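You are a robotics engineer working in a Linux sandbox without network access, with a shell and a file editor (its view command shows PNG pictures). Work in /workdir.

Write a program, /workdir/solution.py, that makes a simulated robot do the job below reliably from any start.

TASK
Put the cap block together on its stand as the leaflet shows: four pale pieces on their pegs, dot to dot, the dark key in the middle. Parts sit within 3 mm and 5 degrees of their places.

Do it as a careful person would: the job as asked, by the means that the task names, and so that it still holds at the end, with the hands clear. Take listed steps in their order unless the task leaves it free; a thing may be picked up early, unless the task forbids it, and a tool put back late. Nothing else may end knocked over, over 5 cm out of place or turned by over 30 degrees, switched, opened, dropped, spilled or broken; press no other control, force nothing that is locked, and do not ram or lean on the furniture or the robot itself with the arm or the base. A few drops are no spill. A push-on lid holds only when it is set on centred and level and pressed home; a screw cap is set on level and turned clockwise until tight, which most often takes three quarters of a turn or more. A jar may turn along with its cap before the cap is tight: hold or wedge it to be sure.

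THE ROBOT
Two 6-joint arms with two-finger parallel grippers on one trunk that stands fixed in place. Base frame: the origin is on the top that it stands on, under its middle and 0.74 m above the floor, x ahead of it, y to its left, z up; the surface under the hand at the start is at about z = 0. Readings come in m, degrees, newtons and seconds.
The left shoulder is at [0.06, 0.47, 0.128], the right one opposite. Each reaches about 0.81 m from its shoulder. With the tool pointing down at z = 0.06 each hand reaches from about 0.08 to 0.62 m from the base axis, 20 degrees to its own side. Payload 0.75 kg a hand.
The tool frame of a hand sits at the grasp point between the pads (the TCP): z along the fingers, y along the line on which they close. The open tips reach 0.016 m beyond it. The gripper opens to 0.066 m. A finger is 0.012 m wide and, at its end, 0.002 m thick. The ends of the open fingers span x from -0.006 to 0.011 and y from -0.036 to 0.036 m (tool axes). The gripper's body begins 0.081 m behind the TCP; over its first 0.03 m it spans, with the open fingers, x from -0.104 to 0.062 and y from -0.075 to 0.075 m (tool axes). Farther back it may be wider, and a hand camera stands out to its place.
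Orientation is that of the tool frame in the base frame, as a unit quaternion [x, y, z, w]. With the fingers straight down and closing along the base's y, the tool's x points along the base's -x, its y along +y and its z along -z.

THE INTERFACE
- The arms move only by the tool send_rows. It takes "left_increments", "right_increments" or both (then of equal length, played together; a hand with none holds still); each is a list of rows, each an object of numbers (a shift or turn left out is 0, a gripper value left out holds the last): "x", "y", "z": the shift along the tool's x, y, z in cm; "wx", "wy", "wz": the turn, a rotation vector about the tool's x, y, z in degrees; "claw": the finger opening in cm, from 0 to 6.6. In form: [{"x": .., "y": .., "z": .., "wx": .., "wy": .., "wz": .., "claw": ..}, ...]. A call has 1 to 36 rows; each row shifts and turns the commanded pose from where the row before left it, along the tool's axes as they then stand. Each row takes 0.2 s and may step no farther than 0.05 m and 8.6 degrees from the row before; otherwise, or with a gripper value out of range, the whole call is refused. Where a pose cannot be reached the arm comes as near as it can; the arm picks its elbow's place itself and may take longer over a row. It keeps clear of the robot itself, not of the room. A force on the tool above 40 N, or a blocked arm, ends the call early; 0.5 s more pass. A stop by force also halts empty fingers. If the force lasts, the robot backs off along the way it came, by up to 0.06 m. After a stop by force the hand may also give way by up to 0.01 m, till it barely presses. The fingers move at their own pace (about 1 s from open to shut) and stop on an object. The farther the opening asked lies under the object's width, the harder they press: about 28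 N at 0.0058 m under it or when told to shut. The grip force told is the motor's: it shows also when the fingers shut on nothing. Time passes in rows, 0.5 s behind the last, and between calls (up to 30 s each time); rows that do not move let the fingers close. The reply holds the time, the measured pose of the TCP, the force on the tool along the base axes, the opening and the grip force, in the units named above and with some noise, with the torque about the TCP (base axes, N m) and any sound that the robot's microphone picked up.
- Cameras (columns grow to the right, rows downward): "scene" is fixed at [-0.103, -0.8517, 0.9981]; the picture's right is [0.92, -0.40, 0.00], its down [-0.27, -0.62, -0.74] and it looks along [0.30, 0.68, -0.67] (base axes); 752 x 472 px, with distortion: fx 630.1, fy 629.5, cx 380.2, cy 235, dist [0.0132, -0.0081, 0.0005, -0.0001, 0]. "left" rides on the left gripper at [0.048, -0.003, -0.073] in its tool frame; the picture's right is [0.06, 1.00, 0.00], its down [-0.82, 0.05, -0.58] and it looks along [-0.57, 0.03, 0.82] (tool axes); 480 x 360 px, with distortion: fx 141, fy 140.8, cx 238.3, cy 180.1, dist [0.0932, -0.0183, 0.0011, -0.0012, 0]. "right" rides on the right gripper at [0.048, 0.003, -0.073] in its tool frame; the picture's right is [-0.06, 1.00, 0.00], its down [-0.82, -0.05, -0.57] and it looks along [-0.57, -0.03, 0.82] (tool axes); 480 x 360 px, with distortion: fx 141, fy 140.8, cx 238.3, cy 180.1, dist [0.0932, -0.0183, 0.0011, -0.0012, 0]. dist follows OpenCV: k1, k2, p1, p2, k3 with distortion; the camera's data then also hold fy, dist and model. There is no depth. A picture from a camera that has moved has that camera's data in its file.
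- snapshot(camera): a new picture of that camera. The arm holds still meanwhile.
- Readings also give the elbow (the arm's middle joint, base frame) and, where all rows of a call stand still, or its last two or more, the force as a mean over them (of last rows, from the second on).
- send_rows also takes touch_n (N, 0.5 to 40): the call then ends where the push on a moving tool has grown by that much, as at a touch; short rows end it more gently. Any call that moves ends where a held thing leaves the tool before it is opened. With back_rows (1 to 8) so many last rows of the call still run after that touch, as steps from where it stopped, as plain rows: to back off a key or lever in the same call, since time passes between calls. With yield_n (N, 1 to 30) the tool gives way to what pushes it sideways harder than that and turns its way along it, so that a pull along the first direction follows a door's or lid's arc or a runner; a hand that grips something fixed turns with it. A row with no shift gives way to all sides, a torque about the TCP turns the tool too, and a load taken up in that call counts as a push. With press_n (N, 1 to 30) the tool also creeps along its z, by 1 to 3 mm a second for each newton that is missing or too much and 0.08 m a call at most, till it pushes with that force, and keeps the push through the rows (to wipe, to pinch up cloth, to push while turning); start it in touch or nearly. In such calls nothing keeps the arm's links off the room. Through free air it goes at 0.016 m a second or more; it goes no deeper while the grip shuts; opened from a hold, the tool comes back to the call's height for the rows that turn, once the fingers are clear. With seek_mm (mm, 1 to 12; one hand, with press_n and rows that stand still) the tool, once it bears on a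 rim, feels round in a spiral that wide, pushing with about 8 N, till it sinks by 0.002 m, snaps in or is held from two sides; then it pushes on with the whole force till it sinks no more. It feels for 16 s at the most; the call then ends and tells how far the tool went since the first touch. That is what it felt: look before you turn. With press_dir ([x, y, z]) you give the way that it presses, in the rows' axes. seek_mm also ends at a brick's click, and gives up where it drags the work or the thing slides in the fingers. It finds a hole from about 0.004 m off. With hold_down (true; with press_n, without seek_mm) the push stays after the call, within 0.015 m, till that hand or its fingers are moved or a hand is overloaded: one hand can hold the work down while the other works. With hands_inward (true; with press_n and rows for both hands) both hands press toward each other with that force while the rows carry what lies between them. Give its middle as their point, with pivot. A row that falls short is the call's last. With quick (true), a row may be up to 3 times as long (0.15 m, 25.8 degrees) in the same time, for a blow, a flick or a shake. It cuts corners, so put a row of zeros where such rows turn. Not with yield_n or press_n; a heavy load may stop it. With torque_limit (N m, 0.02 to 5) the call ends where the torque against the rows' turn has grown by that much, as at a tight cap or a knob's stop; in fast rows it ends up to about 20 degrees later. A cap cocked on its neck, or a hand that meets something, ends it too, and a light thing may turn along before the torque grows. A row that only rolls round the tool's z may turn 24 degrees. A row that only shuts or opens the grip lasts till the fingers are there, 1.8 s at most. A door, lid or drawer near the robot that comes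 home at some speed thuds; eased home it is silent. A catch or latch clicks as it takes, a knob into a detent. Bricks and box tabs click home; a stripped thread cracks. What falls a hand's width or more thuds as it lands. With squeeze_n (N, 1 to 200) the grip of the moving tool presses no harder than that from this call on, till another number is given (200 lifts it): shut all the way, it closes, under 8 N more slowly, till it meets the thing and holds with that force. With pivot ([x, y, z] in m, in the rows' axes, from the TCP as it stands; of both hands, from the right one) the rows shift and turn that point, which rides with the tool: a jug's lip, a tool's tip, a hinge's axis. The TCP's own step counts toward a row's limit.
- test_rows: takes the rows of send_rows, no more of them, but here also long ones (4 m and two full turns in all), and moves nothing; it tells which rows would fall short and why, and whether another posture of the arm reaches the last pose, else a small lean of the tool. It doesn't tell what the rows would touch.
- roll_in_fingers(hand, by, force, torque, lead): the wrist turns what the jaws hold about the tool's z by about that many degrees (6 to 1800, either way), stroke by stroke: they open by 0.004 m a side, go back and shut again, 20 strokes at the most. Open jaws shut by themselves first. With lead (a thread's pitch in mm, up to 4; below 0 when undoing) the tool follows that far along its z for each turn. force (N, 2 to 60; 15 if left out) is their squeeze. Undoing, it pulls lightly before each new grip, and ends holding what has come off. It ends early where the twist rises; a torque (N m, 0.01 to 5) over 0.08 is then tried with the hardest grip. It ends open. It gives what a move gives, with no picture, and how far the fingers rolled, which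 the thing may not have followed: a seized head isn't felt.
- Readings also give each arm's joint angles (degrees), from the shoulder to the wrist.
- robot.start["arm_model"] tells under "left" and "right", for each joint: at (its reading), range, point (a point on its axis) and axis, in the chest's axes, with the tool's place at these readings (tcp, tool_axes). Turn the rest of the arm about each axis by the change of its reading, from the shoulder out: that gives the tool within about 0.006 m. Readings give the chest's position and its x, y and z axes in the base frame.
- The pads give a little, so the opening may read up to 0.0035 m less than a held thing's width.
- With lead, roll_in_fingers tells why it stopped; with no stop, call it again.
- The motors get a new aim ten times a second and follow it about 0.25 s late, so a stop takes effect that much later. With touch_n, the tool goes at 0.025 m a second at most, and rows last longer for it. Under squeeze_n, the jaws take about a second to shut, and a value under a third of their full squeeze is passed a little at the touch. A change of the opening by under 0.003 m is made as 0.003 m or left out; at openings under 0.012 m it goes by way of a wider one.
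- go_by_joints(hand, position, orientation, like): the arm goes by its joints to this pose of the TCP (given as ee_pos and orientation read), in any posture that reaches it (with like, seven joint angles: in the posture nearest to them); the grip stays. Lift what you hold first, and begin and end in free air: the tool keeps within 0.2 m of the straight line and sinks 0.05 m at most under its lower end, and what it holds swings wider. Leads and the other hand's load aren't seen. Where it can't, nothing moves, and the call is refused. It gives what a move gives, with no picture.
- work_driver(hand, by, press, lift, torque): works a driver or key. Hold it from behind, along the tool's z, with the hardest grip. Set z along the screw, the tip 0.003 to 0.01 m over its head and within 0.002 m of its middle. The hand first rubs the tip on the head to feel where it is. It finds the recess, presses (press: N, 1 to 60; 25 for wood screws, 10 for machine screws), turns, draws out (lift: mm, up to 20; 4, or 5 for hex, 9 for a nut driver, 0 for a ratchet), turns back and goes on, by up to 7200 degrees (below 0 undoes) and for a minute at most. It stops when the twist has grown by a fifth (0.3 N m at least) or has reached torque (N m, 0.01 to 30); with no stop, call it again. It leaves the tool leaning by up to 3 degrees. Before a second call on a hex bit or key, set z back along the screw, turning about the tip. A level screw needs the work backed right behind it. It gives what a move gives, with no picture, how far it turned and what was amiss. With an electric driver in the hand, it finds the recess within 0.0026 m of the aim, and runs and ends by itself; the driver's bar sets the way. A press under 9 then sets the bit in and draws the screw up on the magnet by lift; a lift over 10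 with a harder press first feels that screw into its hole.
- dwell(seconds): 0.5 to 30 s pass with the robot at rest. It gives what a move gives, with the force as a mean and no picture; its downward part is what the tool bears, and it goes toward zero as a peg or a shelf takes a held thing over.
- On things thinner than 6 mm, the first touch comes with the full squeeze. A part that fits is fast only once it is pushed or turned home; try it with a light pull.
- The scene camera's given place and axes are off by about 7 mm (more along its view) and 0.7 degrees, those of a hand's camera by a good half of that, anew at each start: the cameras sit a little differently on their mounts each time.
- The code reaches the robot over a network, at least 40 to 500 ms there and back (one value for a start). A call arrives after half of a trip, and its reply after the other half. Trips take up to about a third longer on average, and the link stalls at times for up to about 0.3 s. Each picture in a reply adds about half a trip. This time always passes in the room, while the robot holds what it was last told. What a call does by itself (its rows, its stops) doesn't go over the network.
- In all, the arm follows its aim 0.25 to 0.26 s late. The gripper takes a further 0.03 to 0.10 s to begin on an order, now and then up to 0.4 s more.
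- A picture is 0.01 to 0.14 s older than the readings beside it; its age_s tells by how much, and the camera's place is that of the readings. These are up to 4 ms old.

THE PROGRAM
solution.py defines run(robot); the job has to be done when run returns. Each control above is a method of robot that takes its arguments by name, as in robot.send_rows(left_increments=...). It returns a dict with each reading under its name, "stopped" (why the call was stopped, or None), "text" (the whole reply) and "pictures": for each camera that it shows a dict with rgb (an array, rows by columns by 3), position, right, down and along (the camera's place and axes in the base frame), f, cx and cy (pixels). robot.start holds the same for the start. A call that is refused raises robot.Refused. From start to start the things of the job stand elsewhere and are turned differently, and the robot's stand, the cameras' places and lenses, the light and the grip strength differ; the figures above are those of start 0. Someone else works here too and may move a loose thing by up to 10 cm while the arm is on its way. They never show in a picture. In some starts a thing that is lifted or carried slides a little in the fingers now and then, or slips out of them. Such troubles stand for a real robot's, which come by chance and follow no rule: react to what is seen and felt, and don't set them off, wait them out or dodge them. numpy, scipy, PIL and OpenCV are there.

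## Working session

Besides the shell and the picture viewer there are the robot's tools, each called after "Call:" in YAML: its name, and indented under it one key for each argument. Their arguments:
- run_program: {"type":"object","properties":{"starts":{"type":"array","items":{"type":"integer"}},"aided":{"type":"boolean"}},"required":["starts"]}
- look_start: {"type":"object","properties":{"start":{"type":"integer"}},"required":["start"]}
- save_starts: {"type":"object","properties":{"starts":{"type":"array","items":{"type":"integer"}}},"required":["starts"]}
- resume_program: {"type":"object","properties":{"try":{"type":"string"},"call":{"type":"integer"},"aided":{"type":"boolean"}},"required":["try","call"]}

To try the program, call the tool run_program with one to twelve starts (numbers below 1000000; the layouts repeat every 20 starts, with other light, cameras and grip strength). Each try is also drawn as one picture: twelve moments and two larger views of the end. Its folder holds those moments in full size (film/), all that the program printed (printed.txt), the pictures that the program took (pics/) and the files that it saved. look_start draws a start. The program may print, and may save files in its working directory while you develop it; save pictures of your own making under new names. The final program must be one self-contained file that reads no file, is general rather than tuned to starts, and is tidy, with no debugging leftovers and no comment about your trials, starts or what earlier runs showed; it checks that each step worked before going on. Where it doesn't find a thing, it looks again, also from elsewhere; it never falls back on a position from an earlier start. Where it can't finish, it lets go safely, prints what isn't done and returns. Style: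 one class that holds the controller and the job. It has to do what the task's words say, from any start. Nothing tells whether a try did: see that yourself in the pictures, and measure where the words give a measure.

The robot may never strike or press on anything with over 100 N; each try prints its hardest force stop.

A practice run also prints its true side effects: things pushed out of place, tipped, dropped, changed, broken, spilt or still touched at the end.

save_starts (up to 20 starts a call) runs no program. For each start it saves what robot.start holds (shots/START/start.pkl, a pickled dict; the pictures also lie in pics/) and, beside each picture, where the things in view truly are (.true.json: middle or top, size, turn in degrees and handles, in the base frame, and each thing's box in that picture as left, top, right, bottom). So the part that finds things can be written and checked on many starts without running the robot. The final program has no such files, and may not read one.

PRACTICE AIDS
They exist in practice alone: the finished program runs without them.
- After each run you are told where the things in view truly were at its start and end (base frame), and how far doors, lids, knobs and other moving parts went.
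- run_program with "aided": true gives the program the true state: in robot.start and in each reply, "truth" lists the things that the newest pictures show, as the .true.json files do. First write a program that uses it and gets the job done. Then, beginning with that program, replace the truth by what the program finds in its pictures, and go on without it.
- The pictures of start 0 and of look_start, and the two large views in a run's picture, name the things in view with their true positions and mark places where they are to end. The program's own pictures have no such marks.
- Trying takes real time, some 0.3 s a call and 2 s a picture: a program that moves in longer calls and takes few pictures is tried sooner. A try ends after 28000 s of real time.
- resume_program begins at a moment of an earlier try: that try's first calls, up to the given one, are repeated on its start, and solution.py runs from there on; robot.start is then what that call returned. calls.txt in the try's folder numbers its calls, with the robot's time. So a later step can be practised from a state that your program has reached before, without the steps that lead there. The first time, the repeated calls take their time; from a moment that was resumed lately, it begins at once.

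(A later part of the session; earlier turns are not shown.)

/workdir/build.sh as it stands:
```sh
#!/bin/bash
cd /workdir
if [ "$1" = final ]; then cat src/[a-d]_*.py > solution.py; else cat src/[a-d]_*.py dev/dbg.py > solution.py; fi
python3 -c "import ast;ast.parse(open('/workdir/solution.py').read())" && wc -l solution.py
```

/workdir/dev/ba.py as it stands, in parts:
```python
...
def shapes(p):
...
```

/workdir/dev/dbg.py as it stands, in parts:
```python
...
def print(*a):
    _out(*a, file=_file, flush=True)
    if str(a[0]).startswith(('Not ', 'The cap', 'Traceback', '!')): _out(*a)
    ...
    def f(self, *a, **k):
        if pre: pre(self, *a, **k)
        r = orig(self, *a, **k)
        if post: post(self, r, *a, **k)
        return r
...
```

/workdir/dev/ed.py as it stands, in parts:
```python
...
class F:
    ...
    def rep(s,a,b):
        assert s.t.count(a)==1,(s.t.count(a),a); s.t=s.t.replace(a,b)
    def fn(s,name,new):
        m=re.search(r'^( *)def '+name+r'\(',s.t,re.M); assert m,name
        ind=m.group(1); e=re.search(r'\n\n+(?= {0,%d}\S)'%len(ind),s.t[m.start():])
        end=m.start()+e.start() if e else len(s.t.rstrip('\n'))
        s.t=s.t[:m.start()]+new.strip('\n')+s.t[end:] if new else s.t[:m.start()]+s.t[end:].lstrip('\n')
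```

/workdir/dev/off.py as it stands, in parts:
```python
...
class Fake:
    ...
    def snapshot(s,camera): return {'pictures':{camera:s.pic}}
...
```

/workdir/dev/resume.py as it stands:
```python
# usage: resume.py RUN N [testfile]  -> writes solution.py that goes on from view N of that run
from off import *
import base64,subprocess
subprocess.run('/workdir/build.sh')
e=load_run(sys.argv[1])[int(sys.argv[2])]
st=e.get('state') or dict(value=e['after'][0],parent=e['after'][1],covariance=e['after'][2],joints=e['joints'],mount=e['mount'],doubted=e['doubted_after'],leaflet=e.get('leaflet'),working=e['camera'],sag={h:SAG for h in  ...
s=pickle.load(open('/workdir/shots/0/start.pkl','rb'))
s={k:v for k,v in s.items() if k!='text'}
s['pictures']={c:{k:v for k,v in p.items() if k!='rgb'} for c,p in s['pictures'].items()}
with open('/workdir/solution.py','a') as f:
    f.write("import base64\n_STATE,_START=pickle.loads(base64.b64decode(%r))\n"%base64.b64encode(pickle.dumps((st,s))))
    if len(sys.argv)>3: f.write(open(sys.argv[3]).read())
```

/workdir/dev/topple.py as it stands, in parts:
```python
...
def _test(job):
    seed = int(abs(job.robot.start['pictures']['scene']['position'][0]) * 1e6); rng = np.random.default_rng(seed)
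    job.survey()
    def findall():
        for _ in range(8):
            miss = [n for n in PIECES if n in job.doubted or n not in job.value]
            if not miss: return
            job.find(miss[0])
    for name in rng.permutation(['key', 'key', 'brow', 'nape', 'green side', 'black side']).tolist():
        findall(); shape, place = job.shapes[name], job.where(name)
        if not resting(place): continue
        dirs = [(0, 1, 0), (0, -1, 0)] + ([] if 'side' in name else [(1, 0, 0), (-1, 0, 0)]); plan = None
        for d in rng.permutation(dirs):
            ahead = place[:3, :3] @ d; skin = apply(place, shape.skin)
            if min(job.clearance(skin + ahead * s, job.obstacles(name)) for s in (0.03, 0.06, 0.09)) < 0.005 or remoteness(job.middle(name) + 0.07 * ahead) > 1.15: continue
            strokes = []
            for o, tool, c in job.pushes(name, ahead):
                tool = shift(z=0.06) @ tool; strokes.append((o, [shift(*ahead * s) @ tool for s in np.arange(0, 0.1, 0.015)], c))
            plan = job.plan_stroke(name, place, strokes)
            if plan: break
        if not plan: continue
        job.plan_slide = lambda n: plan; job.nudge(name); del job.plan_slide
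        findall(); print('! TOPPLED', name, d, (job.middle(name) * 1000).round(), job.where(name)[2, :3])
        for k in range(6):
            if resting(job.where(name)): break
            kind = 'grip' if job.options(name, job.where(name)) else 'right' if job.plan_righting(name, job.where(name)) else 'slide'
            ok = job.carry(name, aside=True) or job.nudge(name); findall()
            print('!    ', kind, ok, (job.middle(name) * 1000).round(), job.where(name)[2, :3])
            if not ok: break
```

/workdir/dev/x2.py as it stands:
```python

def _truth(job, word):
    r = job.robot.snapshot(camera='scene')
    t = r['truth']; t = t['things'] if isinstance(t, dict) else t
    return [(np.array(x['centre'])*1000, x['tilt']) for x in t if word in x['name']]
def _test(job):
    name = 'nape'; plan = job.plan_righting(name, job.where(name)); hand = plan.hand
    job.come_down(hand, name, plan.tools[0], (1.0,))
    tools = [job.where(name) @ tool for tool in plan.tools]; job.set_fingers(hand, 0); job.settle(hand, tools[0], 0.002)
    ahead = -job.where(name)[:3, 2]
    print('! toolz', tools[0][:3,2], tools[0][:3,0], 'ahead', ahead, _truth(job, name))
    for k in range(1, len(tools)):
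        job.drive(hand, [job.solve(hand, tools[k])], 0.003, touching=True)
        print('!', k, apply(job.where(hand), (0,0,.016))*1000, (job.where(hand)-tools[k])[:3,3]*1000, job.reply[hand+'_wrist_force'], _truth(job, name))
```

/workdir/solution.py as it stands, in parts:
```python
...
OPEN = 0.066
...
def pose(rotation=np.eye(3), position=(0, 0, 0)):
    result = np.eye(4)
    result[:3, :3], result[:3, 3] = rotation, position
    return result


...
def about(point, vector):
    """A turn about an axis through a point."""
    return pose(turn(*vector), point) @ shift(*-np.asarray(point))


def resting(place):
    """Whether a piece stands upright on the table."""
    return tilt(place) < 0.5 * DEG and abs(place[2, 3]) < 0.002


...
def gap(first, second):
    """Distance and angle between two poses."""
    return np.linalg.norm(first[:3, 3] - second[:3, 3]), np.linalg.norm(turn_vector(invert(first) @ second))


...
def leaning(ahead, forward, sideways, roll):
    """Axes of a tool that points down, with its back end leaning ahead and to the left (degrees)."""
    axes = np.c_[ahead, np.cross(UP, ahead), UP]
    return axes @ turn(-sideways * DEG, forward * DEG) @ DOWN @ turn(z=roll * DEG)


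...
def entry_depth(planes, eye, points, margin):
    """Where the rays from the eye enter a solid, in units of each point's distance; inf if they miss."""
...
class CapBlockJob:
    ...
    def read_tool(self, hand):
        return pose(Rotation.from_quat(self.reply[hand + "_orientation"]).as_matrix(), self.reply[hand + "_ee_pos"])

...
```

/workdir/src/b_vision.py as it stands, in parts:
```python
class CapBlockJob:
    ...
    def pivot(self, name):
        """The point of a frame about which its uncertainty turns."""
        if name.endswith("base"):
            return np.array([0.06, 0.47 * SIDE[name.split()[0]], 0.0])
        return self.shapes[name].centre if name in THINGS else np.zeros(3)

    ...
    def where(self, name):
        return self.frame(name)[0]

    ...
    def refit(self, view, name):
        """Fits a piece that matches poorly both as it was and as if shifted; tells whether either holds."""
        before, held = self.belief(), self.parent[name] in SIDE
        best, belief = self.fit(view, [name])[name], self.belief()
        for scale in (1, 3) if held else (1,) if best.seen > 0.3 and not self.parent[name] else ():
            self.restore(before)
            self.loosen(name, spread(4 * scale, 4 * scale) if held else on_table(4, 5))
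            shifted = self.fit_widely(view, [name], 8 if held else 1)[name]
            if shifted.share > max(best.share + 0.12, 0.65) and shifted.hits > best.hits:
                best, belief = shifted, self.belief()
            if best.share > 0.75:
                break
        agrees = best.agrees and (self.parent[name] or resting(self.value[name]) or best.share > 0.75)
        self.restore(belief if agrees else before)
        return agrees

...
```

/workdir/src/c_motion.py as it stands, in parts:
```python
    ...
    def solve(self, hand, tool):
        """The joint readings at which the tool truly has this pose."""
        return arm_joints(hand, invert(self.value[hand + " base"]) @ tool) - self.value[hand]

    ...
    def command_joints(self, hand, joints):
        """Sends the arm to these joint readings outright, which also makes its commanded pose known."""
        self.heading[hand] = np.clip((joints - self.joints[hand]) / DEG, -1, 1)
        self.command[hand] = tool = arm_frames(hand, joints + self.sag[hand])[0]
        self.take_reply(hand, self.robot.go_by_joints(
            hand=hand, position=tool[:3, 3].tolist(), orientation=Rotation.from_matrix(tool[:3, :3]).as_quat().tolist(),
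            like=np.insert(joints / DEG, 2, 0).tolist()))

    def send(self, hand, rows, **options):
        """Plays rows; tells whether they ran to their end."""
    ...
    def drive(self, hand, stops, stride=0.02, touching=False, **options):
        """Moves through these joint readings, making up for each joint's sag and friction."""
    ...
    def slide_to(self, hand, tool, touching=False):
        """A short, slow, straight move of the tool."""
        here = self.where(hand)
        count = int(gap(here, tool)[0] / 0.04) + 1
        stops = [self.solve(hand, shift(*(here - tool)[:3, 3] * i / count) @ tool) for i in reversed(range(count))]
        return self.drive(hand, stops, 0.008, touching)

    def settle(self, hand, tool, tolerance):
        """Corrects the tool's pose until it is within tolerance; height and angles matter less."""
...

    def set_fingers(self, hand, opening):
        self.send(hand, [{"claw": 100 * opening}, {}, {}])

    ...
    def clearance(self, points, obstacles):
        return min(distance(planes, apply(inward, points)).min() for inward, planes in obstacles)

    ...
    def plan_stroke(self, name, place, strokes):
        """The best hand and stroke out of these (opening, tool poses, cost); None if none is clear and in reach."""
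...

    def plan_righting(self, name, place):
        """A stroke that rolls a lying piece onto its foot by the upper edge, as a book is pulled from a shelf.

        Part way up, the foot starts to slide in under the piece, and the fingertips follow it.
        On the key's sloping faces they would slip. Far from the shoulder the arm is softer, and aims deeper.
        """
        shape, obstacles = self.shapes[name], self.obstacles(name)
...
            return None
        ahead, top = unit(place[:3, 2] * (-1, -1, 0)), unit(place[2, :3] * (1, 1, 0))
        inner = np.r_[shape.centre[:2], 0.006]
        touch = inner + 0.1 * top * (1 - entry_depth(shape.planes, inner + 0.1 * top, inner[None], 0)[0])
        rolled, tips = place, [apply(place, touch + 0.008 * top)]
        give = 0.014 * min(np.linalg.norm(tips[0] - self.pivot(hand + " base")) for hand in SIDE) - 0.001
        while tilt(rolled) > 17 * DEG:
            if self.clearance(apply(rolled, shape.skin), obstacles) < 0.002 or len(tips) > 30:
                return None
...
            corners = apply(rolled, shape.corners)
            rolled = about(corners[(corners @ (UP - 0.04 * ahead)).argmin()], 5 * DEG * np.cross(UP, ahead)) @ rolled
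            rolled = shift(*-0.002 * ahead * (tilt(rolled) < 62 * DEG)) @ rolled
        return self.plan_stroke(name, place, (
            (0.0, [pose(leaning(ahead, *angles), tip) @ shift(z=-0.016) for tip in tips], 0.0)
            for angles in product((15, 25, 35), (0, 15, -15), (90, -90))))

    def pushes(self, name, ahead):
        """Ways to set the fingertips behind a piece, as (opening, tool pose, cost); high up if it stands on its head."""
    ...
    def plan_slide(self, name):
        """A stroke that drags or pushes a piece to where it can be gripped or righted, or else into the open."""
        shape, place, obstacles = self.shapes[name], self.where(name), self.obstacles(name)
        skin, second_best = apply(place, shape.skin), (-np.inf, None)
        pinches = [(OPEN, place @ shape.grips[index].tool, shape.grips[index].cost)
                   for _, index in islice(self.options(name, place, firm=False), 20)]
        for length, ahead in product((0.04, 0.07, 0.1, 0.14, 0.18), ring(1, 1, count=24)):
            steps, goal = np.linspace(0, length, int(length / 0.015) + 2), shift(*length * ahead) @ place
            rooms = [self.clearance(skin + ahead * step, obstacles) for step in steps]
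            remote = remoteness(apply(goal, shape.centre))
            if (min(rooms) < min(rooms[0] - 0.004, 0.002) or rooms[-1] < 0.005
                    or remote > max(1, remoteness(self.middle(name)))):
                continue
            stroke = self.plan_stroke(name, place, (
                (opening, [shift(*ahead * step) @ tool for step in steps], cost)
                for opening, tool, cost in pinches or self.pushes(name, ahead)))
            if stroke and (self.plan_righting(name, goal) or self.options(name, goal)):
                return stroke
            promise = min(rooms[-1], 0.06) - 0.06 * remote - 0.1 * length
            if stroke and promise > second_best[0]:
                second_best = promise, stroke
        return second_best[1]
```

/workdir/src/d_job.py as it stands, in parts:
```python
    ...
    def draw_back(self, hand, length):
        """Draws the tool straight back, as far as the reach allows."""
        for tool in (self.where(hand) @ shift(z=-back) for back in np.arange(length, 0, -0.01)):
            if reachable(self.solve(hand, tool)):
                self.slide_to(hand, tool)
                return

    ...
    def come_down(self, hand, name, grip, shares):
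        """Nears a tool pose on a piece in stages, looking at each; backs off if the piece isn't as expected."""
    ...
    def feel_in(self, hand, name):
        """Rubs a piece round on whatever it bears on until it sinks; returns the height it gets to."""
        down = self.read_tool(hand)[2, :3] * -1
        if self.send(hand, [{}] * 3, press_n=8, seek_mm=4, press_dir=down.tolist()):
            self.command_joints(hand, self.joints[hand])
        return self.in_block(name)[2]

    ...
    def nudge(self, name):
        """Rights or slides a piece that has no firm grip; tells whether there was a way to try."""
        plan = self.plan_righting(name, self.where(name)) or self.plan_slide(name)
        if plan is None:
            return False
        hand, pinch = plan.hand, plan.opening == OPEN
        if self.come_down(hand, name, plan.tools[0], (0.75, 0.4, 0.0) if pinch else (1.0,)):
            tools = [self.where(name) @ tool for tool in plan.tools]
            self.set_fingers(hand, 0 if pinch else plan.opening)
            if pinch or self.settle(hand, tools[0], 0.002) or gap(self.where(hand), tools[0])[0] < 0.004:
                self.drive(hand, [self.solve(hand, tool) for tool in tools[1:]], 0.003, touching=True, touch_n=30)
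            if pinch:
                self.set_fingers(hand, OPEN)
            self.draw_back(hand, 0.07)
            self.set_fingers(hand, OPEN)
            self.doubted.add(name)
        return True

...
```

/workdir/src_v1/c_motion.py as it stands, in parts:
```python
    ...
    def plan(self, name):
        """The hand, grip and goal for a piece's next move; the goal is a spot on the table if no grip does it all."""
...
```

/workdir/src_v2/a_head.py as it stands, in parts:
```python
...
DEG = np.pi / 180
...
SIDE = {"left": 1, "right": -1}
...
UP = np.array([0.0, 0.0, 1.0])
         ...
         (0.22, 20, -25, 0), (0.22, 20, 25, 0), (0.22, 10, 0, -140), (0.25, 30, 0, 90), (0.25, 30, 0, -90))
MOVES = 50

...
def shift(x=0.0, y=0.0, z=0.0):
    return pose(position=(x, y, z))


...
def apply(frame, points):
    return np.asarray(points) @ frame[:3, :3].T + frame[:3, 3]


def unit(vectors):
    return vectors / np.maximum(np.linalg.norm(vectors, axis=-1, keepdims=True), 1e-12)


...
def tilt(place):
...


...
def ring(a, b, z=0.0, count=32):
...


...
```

View /workdir/v/a.png

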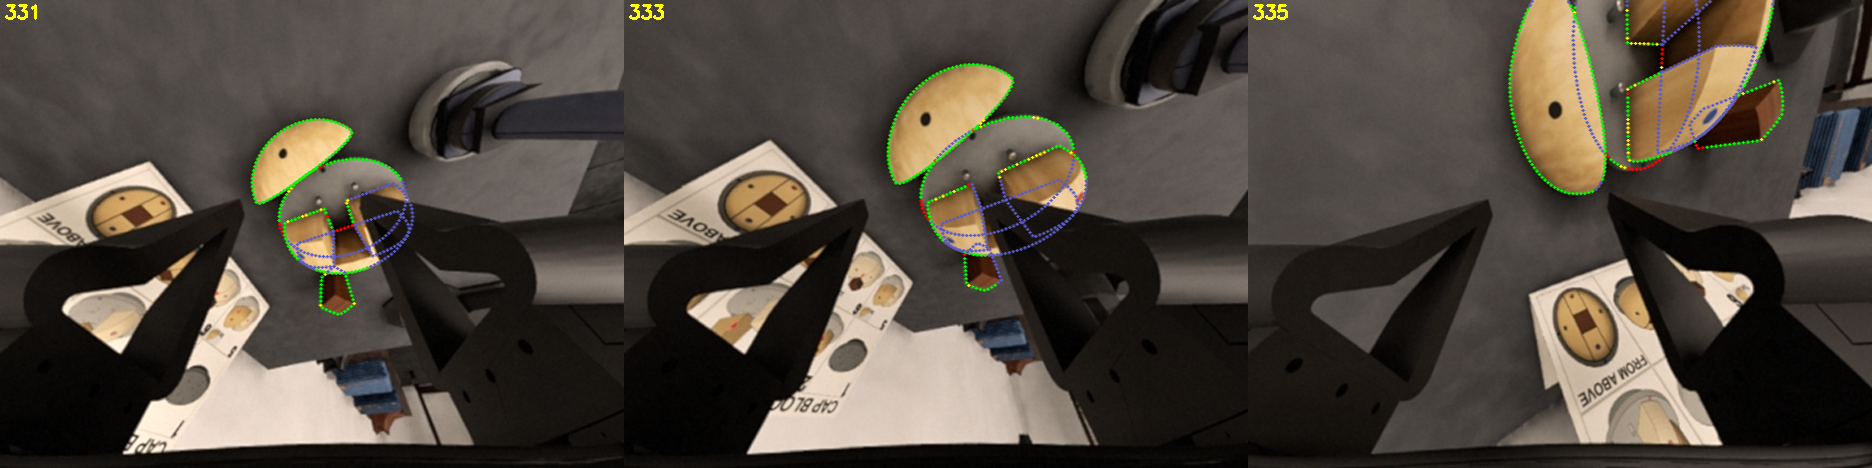

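```bash
cd /workdir/src; PYTHONPATH=../dev python3 - <<'E'
from ed import F
with F('c_motion.py') as f:
    f.rep('''        give = 0.014 * min(np.linalg.norm(tips[0] - self.pivot(hand + " base")) for hand in SIDE) - 0.001
''','''        reach = min(np.linalg.norm(tips[0] - self.pivot(hand + " base")) for hand in SIDE)
        depth = (0.001 + 0.037 * reach ** 2) * self.random.uniform(0.9, 1.25)
''')
    f.rep("tips.append(apply(rolled, touch - 0.003 * top) - give * UP)", "tips.append(apply(rolled, touch - depth / 2 * top) - depth / 2 * UP)")
    f.rep("shift(*-0.002 * ahead * (tilt(rolled) < 62 * DEG))", "shift(*-0.0023 * ahead * (tilt(rolled) < 62 * DEG))")
    f.rep('''        for length, ahead in product((0.04, 0.07, 0.1, 0.14, 0.18), ring(1, 1, count=24)):
''','''        ways = [pinches, None] if pinches else [None]
        for way, length, ahead in product(ways, (0.04, 0.07, 0.1, 0.14, 0.18), ring(1, 1, count=24)):
''')
    f.rep("in pinches or self.pushes(name, ahead)))", "in way or self.pushes(name, ahead)))")
with F('b_vision.py') as f:
    f.rep('''        agrees = best.agrees and (self.parent[name] or resting(self.value[name]) or best.share > 0.75)
''','''        agrees = best.agrees and (self.parent[name] or resting(self.value[name])
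                                  or best.share > (0.66 if name == "key" else 0.75))
''')
with F('d_job.py') as f:
    f.rep("0.003, touching=True, touch_n=30)", "0.003, touching=True, touch_n=35)")
with F('a_head.py') as f:
    f.rep("MOVES = 50", "MOVES = 80")
E
cd ../dev; export OMP_NUM_THREADS=1; grep -n 'FOUND green' ../runs/022_start110/dbg.txt | head -3; grep -B3 'FOUND green' ../runs/022_start110/dbg.txt | grep ' see ' | head; grep -B3 'FOUND key' ../runs/022_start120/dbg.txt | grep ' see ' | head -3;  grep -B3 'FOUND black' ../runs/022_start102/dbg.txt | grep ' see ' | tail -2
```

```text
176:  FOUND green side [ 221.71 -138.09   42.96] [ 0. -0.  1.] TRUTH [('side ', array([ 227., -143.,   43.])), ('side ', array([452., 313.,  43.]))]
219:  FOUND green side [174.55 167.64  26.22] [-0.    1.    0.01] TRUTH [('side ', array([178., 164.,  27.])), ('side ', array([452., 313.,  43.]))]
249:  FOUND green side [167.31 172.32  25.82] [-0.  1. -0.] TRUTH [('side ', array([171., 169.,  27.])), ('side ', array([452., 313.,  43.]))]
 #107 see right {'st': '35/49', 'br': '74/88', 'na': '26/30', 'gr': '110/116', 'bl': '13/13'} ['br', 'gr', 'na', 'st']  
 #137 see left {'st': '43/48', 'br': '30/32', 'na': '38/63', 'gr': '112/112', 'ke': '13/16'} ['br', 'gr', 'ke', 'na', 'st']  
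 #153 see left {'st': '44/49', 'br': '31/34', 'na': '42/63', 'gr': '112/112', 'ke': '14/15'} ['br', 'gr', 'ke', 'na', 'st']  
 #169 see left {'st': '44/51', 'br': '43/46', 'na': '38/64', 'gr': '110/110', 'ke': '8/9'} ['br', 'gr', 'na', 'st']  
 #185 see left {'st': '40/50', 'br': '41/48', 'na': '38/62', 'gr': '113/113', 'ke': '12/12'} ['br', 'gr', 'na', 'st']  
 #201 see left {'st': '44/52', 'br': '54/59', 'na': '40/64', 'gr': '112/112', 'ke': '4/4'} ['br', 'gr', 'na', 'st']  
 #218 see left {'st': '38/47', 'br': '60/62', 'na': '38/52', 'gr': '112/112', 'ke': '1/1'} ['br', 'gr', 'na', 'st']  
 #234 see left {'st': '33/45', 'br': '74/80', 'na': '32/45', 'gr': '111/111', 'ke': '0/1'} ['br', 'gr', 'na', 'st']  
 #250 see left {'st': '34/44', 'br': '77/80', 'na': '32/45', 'gr': '110/110', 'ke': '0/1'} ['br', 'gr', 'na', 'st']  
 #266 see left {'st': '34/46', 'br': '77/81', 'na': '21/33', 'gr': '113/113'} ['br', 'gr', 'na', 'st']  
 #243 see left {'ke': '52/74'} ['ke']  
 #257 see left {'ke': '65/75'} ['ke']  
 #267 see left {'ke': '47/71'} ['ke']  
 #84 see left {'st': '90/98', 'gr': '40/46', 'bl': '106/110', 'ke': '28/34'} ['bl', 'gr', 'ke', 'st']  
 #335 see right {'st': '7/20', 'br': '7/15', 'na': '37/48', 'gr': '18/23', 'bl': '109/110', 'ke': '34/37'} ['bl', 'gr', 'ke', 'na']  
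```

```bash
cd /workdir/dev; export OMP_NUM_THREADS=1; sed -n 219,300p ../runs/022_start110/dbg.txt | grep -E 'STOP|drive . T|NUDGE' | cut -c1-170; sed -i "s/name = 'nape'/name = 'green side'/; s/_truth(job, name)/_truth(job, name.split()[-1])[0]/g" x2.py; python3 resume.py 022_start110 137 x2.py
```

```text
NUDGE green side [174.55 167.64  26.22] [-0.    1.    0.01]
  STOP stopped in row 15 (left hand): the force on the tool changed by as much as was asked; the commanded pose now l
  #145 t365 drive l T at [124.18 204.16  67.66] miss [ 8.58 -8.99 34.26] [-2.55 -0.88  0.01] F[ 0. -4.  0.] STOPPED 
NUDGE green side [167.31 172.32  25.82] [-0.  1. -0.]
  STOP stopped in row 15 (left hand): the force on the tool passed its limit at 44 N (the readings are from after the
  #161 t396 drive l T at [121.51 207.46  68.31] miss [ 12.96 -10.9   34.15] [-2.53 -1.39 -0.01] F[-0. -2. -1.] STOPPED 
NUDGE green side [160.33 176.84  25.73] [-0.01  1.   -0.  ]
  STOP stopped in row 15 (left hand): the force on the tool changed by as much as was asked; the commanded pose now l
  #177 t426 drive l T at [114.24 211.14  68.17] miss [ 12.11 -12.93  34.21] [-2.84 -1.23  0.49] F[0. 0. 0.] STOPPED 
1594 solution.py
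```

Call:
resume_program:
  try: "022_start110"
  call: 137
  aided: true

```text
start 110: the program ran to its end; ended at 384 s after 36 calls; force stops 0; side effects: none; picture: runs/023_start110/film.png
truly, at the start (base frame, m): brow piece middle [0.294, 0.256, 0.044], turned -85.0 degrees; nape piece middle [0.23, -0.296, 0.043], turned 8.0 degrees; side piece middle [0.238, -0.101, 0.043], turned 89.0 degrees; side piece middle [0.452, 0.313, 0.043], turned -112.0 degrees; block key middle [0.411, 0.082, 0.044], turned 83.0 degrees; cap block leaflet middle [0.627, -0.035, 0.133], turned -88.0 degrees
truly, at the end (base frame, m): brow piece middle [0.227, 0.02, 0.094], turned -90.0 degrees; nape piece middle [0.342, 0.02, 0.093], turned -90.0 degrees; side piece middle [0.178, 0.164, 0.027], turned 145.0 degrees; side piece middle [0.452, 0.313, 0.043], turned -112.0 degrees; block key middle [0.411, 0.082, 0.044], turned 83.0 degrees
! toolz [ 0.21 -0.16 -0.97] [0.61 0.79 0.  ] ahead [-0.79  0.61 -0.01] (array([178., 164.,  27.]), 90)
! 1 [145.63 187.46  53.21] [ 0.63 -2.7   5.71] [-2.3, 2.5, 16.3] (array([178., 164.,  27.]), 90)
! 2 [143.93 188.71  53.51] [ 2.38 -4.1   5.69] [2.6, -3.7, 6.2] (array([177., 164.,  28.]), 88)
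! 3 [137.7  195.11  50.32] [-0.16 -0.54  2.67] [0.8, -3.3, 0.2] (array([178., 164.,  27.]), 90)
! 4 [134.21 199.62  46.79] [-0.18  1.04 -0.34] [-0.2, -1.1, -0.7] (array([178., 164.,  27.]), 90)
! 5 [130.02 200.08  48.44] [-0.89 -1.09  2.18] [0.6, -4.4, -0.2] (array([178., 164.,  27.]), 90)
! 6 [127.07 203.01  47.27] [-0.46 -0.77  2.28] [0.5, -3.0, -0.2] (array([178., 164.,  27.]), 90)
! 7 [126.24 204.79  44.21] [ 0.21 -0.24  0.88] [0.5, 0.0, 2.3] (array([178., 164.,  27.]), 90)
! 8 [124.79 205.27  43.  ] [ 0.11 -0.82  1.67] [0.1, -0.6, 0.6] (array([178., 164.,  27.]), 90)
! 9 [123.62 207.02  40.6 ] [0.15 0.02 1.6 ] [0.5, -0.1, 2.0] (array([178., 164.,  27.]), 90)
! 10 [122.87 208.03  37.77] [0.43 0.19 1.44] [0.3, -0.1, 2.7] (array([178., 164.,  27.]), 90)
! 11 [122.29 208.18  35.35] [ 0.69 -0.28  1.99] [-0.1, -0.2, 2.5] (array([178., 164.,  27.]), 90)
! 12 [121.08 208.75  31.51] [ 0.11 -0.21  1.4 ] [0.5, -0.6, 3.6] (array([178., 164.,  27.]), 90)
! 13 [120.73 209.46  28.37] [0.13 0.15 1.77] [0.4, 0.8, 2.6] (array([178., 164.,  27.]), 90)
! 14 [120.21 209.33  24.32] [-0.24 -0.09  1.46] [-0.3, -0.3, 1.9] (array([178., 164.,  27.]), 90)
! 15 [120.19 209.11  19.76] [-0.38 -0.22  0.84] [0.0, -0.2, 3.1] (array([178., 164.,  27.]), 90)
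cpu 1
```

```bash
cd /workdir/dev; export OMP_NUM_THREADS=1; cat > x3.py <<'E'

def _truth(job, word):
    r = job.robot.snapshot(camera='scene')
    t = r['truth']; t = t['things'] if isinstance(t, dict) else t
    return [(np.array(x['centre'])*1000, x['tilt']) for x in t if word in x['name']]
def _test(job):
    name = NAME; plan = job.plan_righting(name, job.where(name)); hand = plan.hand
    job.come_down(hand, name, plan.tools[0], (1.0,))
    tools = [job.where(name) @ tool for tool in plan.tools]; job.set_fingers(hand, 0); job.settle(hand, tools[0], 0.002)
    ahead = unit(-job.where(name)[:3, 2] * (1, 1, 0)); w = name.split()[-1]
    print('! toolz', tools[0][:3,2], tools[0][:3,0], 'ahead', ahead, _truth(job, w))
    job.slide_to(hand, shift(z=-0.007) @ tools[0], touching=True)
    R = job.where(hand)[:3, :3].T; t0 = job.reply['time_s']
    step = dict(zip('xyz', (100 * R @ ahead * STEP).tolist()))
    job.send(hand, [{}] * 4 + [step] * N + [{}] * M, press_n=PRESS, press_dir=(R @ -UP).tolist())
    print('!', apply(job.where(hand), (0,0,.016))*1000, (job.where(hand)-tools[0])[:3,3] @ ahead*1000, job.reply[hand+'_wrist_force'], _truth(job, w), job.reply['time_s'] - t0)
    print('!', job.reply['text'][-600:])
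NAME, STEP, N, M, PRESS = 'green side', 0.0015, 23, 3, 10
E
python3 resume.py 022_start110 137 x3.py
```

```text
1594 solution.py
```

Call:
resume_program:
  try: "022_start110"
  call: 137
  aided: true

```text
start 110: the program ran to its end; ended at 367 s after 9 calls; force stops 0; side effects: block left is still touched; picture: runs/024_start110/film.png
truly, at the start (base frame, m): brow piece middle [0.294, 0.256, 0.044], turned -85.0 degrees; nape piece middle [0.23, -0.296, 0.043], turned 8.0 degrees; side piece middle [0.238, -0.101, 0.043], turned 89.0 degrees; side piece middle [0.452, 0.313, 0.043], turned -112.0 degrees; block key middle [0.411, 0.082, 0.044], turned 83.0 degrees; cap block leaflet middle [0.627, -0.035, 0.133], turned -88.0 degrees
truly, at the end (base frame, m): brow piece middle [0.227, 0.02, 0.094], turned -90.0 degrees; nape piece middle [0.342, 0.02, 0.093], turned -90.0 degrees; side piece middle [0.156, 0.18, 0.049], turned -37.0 degrees; side piece middle [0.452, 0.313, 0.043], turned -112.0 degrees; block key middle [0.411, 0.082, 0.044], turned 83.0 degrees
! toolz [ 0.21 -0.16 -0.97] [0.61 0.79 0.  ] ahead [-0.79  0.61 -0.  ] [(array([178., 164.,  27.]), 90), (array([452., 313.,  43.]), 0)]
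! [114.05 207.86  44.22] 35.0888150131325 [-2.6, 0.7, 7.2] [(array([156., 180.,  49.]), 48), (array([452., 313.,  43.]), 0)] 6.600000000000023
! les: [85.1, -13.5, 0.0, 140.3, -14.2, 44.8, -29.8]
left_elbow: [0.0591, 0.4821, 0.434]
right_ee_pos: [0.2901, -0.4649, 0.2913]
right_orientation: [-0.004, 1.0, 0.001, 0.017]
right_wrist_force: [1.1, 0.8, 0.1]
right_mean force: [1.12, 0.07, 0.16]
right_moment: [-0.01, -0.03, -0.02]
right_grip_width: 0.0658
right_grasp_force: 0.0
right_joint angles: [1.2, -24.4, 0.0, 101.9, 0.1, 100.5, 0.8]
right_elbow: [-0.0101, -0.471, 0.4261]
left joints allow a turn about the tool's z of: [140.0, -200.0]
chest position: [-0.0001, -0.0001, 0.128]
chest axes: [[1.0, 0.0, 0.0], [0.0, 1.0, 0.0], [0.0, 0.0, 1.0]]
cpu 1
```

```bash
cd /workdir/dev; export OMP_NUM_THREADS=1; sed -i "s/^NAME, STEP.*/NAME, STEP, N, M, PRESS = 'green side', 0.002, 21, 11, 10/; /reply\['text'\]/d" x3.py; python3 resume.py 022_start110 137 x3.py
```

```text
1594 solution.py
```

Call:
resume_program:
  try: "022_start110"
  call: 137
  aided: true

```text
start 110: the program ran to its end; ended at 368 s after 9 calls; force stops 0; side effects: none; picture: runs/025_start110/film.png
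truly, at the start (base frame, m): brow piece middle [0.294, 0.256, 0.044], turned -85.0 degrees; nape piece middle [0.23, -0.296, 0.043], turned 8.0 degrees; side piece middle [0.238, -0.101, 0.043], turned 89.0 degrees; side piece middle [0.452, 0.313, 0.043], turned -112.0 degrees; block key middle [0.411, 0.082, 0.044], turned 83.0 degrees; cap block leaflet middle [0.627, -0.035, 0.133], turned -88.0 degrees
truly, at the end (base frame, m): brow piece middle [0.227, 0.02, 0.094], turned -90.0 degrees; nape piece middle [0.342, 0.02, 0.093], turned -90.0 degrees; side piece middle [0.137, 0.195, 0.043], turned -37.0 degrees; side piece middle [0.452, 0.313, 0.043], turned -112.0 degrees; block key middle [0.411, 0.082, 0.044], turned 83.0 degrees
! toolz [ 0.21 -0.16 -0.97] [0.61 0.79 0.  ] ahead [-0.79  0.61 -0.  ] [(array([178., 164.,  27.]), 90), (array([452., 313.,  43.]), 0)]
! [107.87 212.73  13.62] 42.93755104339889 [-0.3, -0.2, 4.1] [(array([137., 195.,  43.]), 0), (array([452., 313.,  43.]), 0)] 7.800000000000011
cpu 1
```

```bash
cd /workdir/src; PYTHONPATH=../dev python3 - <<'E'
from ed import F
with F('c_motion.py') as f:
    f.fn('plan_righting', '''    def plan_righting(self, name, place):
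        """A stroke that rolls a lying piece onto its foot by the upper edge, as a book is pulled from a shelf.

        The fingertips come down on the piece, go ahead and sink. On the key's sloping faces they would slip.
        """
        shape, obstacles = self.shapes[name], self.obstacles(name)
        if not 87 * DEG < tilt(place) < 130 * DEG or apply(place, shape.corners)[:, 2].min() > 0.004:
            return None
        ahead, top, rolled = unit(place[:3, 2] * (-1, -1, 0)), unit(place[2, :3] * (1, 1, 0)), place
        inner = np.r_[shape.centre[:2], 0.007]
        touch = apply(place, inner + 0.1 * top * (1 - entry_depth(shape.planes, inner + 0.1 * top, inner[None], 0)[0]))
        for _ in range(int(tilt(place) / (5 * DEG)) - 2):
            if self.clearance(apply(rolled, shape.skin), obstacles) < 0.002:
                return None
            corners = apply(rolled, shape.corners)
            rolled = about(corners[(corners @ (UP - 0.04 * ahead)).argmin()], 5 * DEG * np.cross(UP, ahead)) @ rolled
            if tilt(rolled) < 50 * DEG:
                rolled = shift(*-0.002 * ahead) @ rolled
        end = touch + (0.8 * touch[2] + 0.06 * (tilt(place) - np.pi / 2)) * ahead
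        tips = touch + 0.008 * UP, touch + 0.001 * UP, end, np.r_[end[:2], 0.012]
        return self.plan_stroke(name, place, (
            (0.0, [pose(leaning(ahead, *angles), tip) @ shift(z=-0.016) for tip in tips], 0.0)
            for angles in product((15, 25, 35), (0, 15, -15), (90, -90))))
''')
    f.rep('''    def set_fingers(self, hand, opening):''','''    def bear_down(self, hand, rows, force, **options):
        """Plays rows while the tool presses straight down with this force."""
        if self.send(hand, rows, press_n=force, press_dir=(-self.read_tool(hand)[2, :3]).tolist(), **options):
            self.command_joints(hand, self.joints[hand])

    def set_fingers(self, hand, opening):''')
with F('d_job.py') as f:
    f.rep('''        down = self.read_tool(hand)[2, :3] * -1
        if self.send(hand, [{}] * 3, press_n=8, seek_mm=4, press_dir=down.tolist()):
            self.command_joints(hand, self.joints[hand])
''','''        self.bear_down(hand, [{}] * 3, 8, seek_mm=4)
''')
    f.fn('nudge', '''    def roll_up(self, hand, start, end):
        """Bears down on a lying piece, draws it ahead, and follows it down as it rolls onto its foot."""
        self.slide_to(hand, start, touching=True)
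        step = 100 * (end - start)[:3, 3] @ self.read_tool(hand)[:3, :3] / 22
        self.bear_down(hand, [{}] * 4 + [dict(zip("xyz", step.tolist()))] * 22 + [{}] * 10, 10)

    def nudge(self, name):
        """Rights or slides a piece that has no firm grip; tells whether there was a way to try."""
        righting = self.plan_righting(name, self.where(name))
        plan = righting or self.plan_slide(name)
        if plan is None:
            return False
        hand, pinch = plan.hand, plan.opening == OPEN
        if self.come_down(hand, name, plan.tools[0], (0.75, 0.4, 0.0) if pinch else (1.0,)):
            tools = [self.where(name) @ tool for tool in plan.tools]
            self.set_fingers(hand, 0 if pinch else plan.opening)
            ready = pinch or self.settle(hand, tools[0], 0.002) or gap(self.where(hand), tools[0])[0] < 0.004
            if ready and righting:
                self.roll_up(hand, *tools[1:3])
            elif ready:
                self.drive(hand, [self.solve(hand, tool) for tool in tools[1:]], 0.003, touching=True, touch_n=20)
            if pinch:
                self.set_fingers(hand, OPEN)
            self.draw_back(hand, 0.07)
            self.set_fingers(hand, OPEN)
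            self.doubted.add(name)
        return True
''')
E
cd ..; sed -i "s/for name in rng.permutation(\['key', 'key', 'brow', 'nape', 'green side', 'black side'\])/for name in rng.permutation(['key', 'key', 'brow', 'nape', 'brow', 'nape', 'green side', 'black side'])/; s/dirs = \[(0, 1, 0), (0, -1, 0)\] + .*; plan = None/dirs = [(0, 1, 0), (0, -1, 0)]; plan = None/" dev/topple.py; ./build.sh; cat dev/topple.py >> solution.py
```

```text
1605 solution.py
```

Call:
run_program:
  starts: [111,114,115,121]
  aided: true

```text
start 111: the program ran to its end; ended at 451 s after 154 calls; force stops 0; side effects: none; picture: runs/026_start111/film.png
truly, at the start (base frame, m): brow piece middle [0.197, 0.163, 0.044], turned -33.0 degrees; nape piece middle [0.198, -0.328, 0.043], turned 5.0 degrees; side piece middle [0.463, -0.006, 0.043], turned -175.0 degrees; side piece middle [0.418, 0.289, 0.043], turned 173.0 degrees; block key middle [0.144, -0.037, 0.044], turned 135.0 degrees; cap block leaflet middle [0.627, 0.071, 0.133], turned -89.0 degrees
truly, at the end (base frame, m): brow piece middle [0.235, 0.165, 0.044], turned -62.0 degrees; nape piece middle [0.344, -0.321, 0.043], turned 71.0 degrees; side piece middle [0.463, -0.006, 0.043], turned -175.0 degrees; side piece middle [0.35, 0.298, 0.043], turned 173.0 degrees; block key middle [0.144, -0.037, 0.044], turned 135.0 degrees; cap block leaflet middle [0.627, 0.071, 0.133], turned -89.0 degrees
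! TOPPLED nape [ 0 -1  0] [ 276. -347.   43.] [-0.  0.  1.]
! TOPPLED nape [ 0 -1  0] [ 330. -310.   43.] [0. 0. 1.]
! TOPPLED brow [ 0 -1  0] [231. 154.  43.] [-0.  0.  1.]
! TOPPLED brow [0 1 0] [203. 205.  25.] [-0.02 -1.    0.02]
!     right True [220. 173.  43.] [-0.  0.  1.]
! TOPPLED black side [ 0 -1  0] [333. 306.  43.] [-0.  0.  1.]
cpu 83

start 114: the program ran to its end; ended at 743 s after 273 calls; force stops 0; side effects: none; picture: runs/026_start114/film.png
truly, at the start (base frame, m): brow piece middle [0.239, 0.152, 0.044], turned -103.0 degrees; nape piece middle [0.191, -0.172, 0.043], turned -43.0 degrees; side piece middle [0.385, -0.096, 0.043], turned 120.0 degrees; side piece middle [0.34, 0.393, 0.043], turned 171.0 degrees; block key middle [0.415, 0.201, 0.044], turned 104.0 degrees
truly, at the end (base frame, m): brow piece middle [0.261, 0.195, 0.044], turned -89.0 degrees; nape piece middle [0.204, -0.218, 0.043], turned -34.0 degrees; side piece middle [0.418, -0.152, 0.043], turned 121.0 degrees; side piece middle [0.26, 0.405, 0.043], turned 171.0 degrees; block key middle [0.42, 0.157, 0.044], turned 44.0 degrees
! TOPPLED nape [ 0 -1  0] [ 242. -208.   43.] [-0.  0.  1.]
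! TOPPLED brow [0 1 0] [261. 230.  25.] [-0.02 -1.    0.02]
!     right True [263. 195.  43.] [-0. -0.  1.]
! TOPPLED black side [ 0 -1  0] [261. 404.  43.] [-0. -0.  1.]
! TOPPLED green side [0 1 0] [ 422. -149.   43.] [0. 0. 1.]
! TOPPLED key [ 0 -1  0] [401. 264.  24.] [ 0.   -1.    0.02]
!     right True [410. 231.  44.] [0. 0. 1.]
! TOPPLED key [ 0 -1  0] [395. 285.  24.] [ 0.01 -1.   -0.01]
!     right True [405. 248.  44.] [0.   0.06 1.  ]
!     grip True [422. 158.  44.] [0. 0. 1.]
! TOPPLED nape [0 1 0] [ 172. -192.   25.] [-0.01 -1.   -0.01]
!     right True [ 209. -216.   43.] [-0. -0.  1.]
cpu 102

start 115: the program ran to its end; ended at 1047 s after 378 calls; force stops 0; side effects: none; picture: runs/026_start115/film.png
truly, at the start (base frame, m): brow piece middle [0.274, 0.037, 0.044], turned -51.0 degrees; nape piece middle [0.201, -0.363, 0.043], turned -36.0 degrees; side piece middle [0.264, -0.227, 0.043], turned 106.0 degrees; side piece middle [0.503, 0.314, 0.043], turned -119.0 degrees; block key middle [0.45, 0.094, 0.044], turned -25.0 degrees; cap block leaflet middle [0.671, -0.084, 0.133], turned -95.0 degrees
truly, at the end (base frame, m): brow piece middle [0.215, 0.134, 0.044], turned -36.0 degrees; nape piece middle [0.214, -0.369, 0.043], turned -25.0 degrees; side piece middle [0.264, -0.227, 0.043], turned 106.0 degrees; side piece middle [0.467, 0.247, 0.043], turned -118.0 degrees; block key middle [0.396, 0.131, 0.044], turned 0.0 degrees; cap block leaflet middle [0.671, -0.084, 0.133], turned -95.0 degrees
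! TOPPLED brow [0 1 0] [233. 104.  43.] [ 0. -0.  1.]
! TOPPLED nape [ 0 -1  0] [ 247. -387.   25.] [-0.01  1.   -0.  ]
!     right True [ 216. -360.   43.] [-0. -0.  1.]
! TOPPLED brow [0 1 0] [191. 167.  25.] [ 0.01 -1.    0.02]
!     right True [222. 143.  43.] [ 0. -0.  1.]
! TOPPLED black side [ 0 -1  0] [474. 255.  43.] [-0.  0.  1.]
! TOPPLED key [0 1 0] [405. 127.  23.] [-0.   -1.   -0.01]
!     slide True [406. 143.  24.] [-0.02 -1.   -0.01]
!     right True [441. 137.  44.] [-0.  0.  1.]
! TOPPLED nape [0 1 0] [ 170. -327.   25.] [-0.01 -1.   -0.  ]
!     right True [ 174. -335.   25.] [-0. -1.  0.]
!     right True [ 178. -341.   25.] [-0.   -1.    0.03]
!     right True [ 183. -346.   25.] [-0.01 -1.    0.02]
!     right True [ 177. -344.   25.] [-0.   -1.    0.02]
!     right True [ 217. -359.   43.] [-0.  0.  1.]
! TOPPLED key [0 1 0] [366. 140.  23.] [-0.02 -1.   -0.01]
!     right True [402. 139.  44.] [-0.  0.  1.]
cpu 200

start 121: the program ran to its end; ended at 714 s after 234 calls; force stops 0; side effects: none; picture: runs/026_start121/film.png
truly, at the start (base frame, m): brow piece middle [0.398, 0.182, 0.044], turned -51.0 degrees; nape piece middle [0.293, -0.318, 0.043], turned -18.0 degrees; side piece middle [0.426, -0.201, 0.043], turned 163.0 degrees; side piece middle [0.286, 0.403, 0.043], turned -150.0 degrees; block key middle [0.539, -0.002, 0.044], turned 10.0 degrees; cap block leaflet middle [0.692, 0.081, 0.133], turned -91.0 degrees
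truly, at the end (base frame, m): brow piece middle [0.421, 0.153, 0.044], turned -46.0 degrees; nape piece middle [0.328, -0.349, 0.043], turned 3.0 degrees; side piece middle [0.497, -0.223, 0.043], turned 163.0 degrees; side piece middle [0.314, 0.415, 0.043], turned -149.0 degrees; block key middle [0.539, -0.002, 0.044], turned 10.0 degrees; cap block leaflet middle [0.692, 0.081, 0.133], turned -91.0 degrees
! TOPPLED brow [ 0 -1  0] [431. 144.  24.] [-0.    1.   -0.01]
!     right True [402. 175.  43.] [-0.  0.  1.]
! TOPPLED nape [ 0 -1  0] [ 389. -330.   25.] [-0.01  1.   -0.  ]
!     right True [ 349. -335.   43.] [-0.  0.  1.]
! TOPPLED nape [0 1 0] [ 286. -346.   25.] [-0.01 -1.    0.01]
!     right True [ 326. -341.   43.] [0. 0. 1.]
! TOPPLED black side [0 1 0] [306. 422.  43.] [-0. -0.  1.]
! TOPPLED green side [0 1 0] [ 494. -215.   43.] [ 0. -0.  1.]
! TOPPLED brow [ 0 -1  0] [442. 131.  24.] [-0.    1.   -0.02]
!     right True [413. 159.  43.] [0. 0. 1.]
cpu 145
```

```bash
cd /workdir; ls; wc -l src/*.py; cat build.sh sab.sh; ls runs | tail -20
```

```text
build.sh
dev
pics
runs
sab.sh
shots
solution.py
src
src_v1
src_v2
start0
v
  471 src/a_head.py
  352 src/b_vision.py
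  338 src/c_motion.py
  359 src/d_job.py
 1520 total
#!/bin/bash
cd /workdir
if [ "$1" = final ]; then cat src/[a-d]_*.py > solution.py; else cat src/[a-d]_*.py dev/dbg.py > solution.py; fi
python3 -c "import ast;ast.parse(open('/workdir/solution.py').read())" && wc -l solution.py
#!/bin/bash
cd /workdir; ./build.sh; cat dev/sab.py >> solution.py
020_start114
021_start112
021_start113
021_start115
021_start119
022_start102
022_start105
022_start109
022_start110
022_start116
022_start117
022_start118
022_start120
023_start110
024_start110
025_start110
026_start111
026_start114
026_start115
026_start121
```

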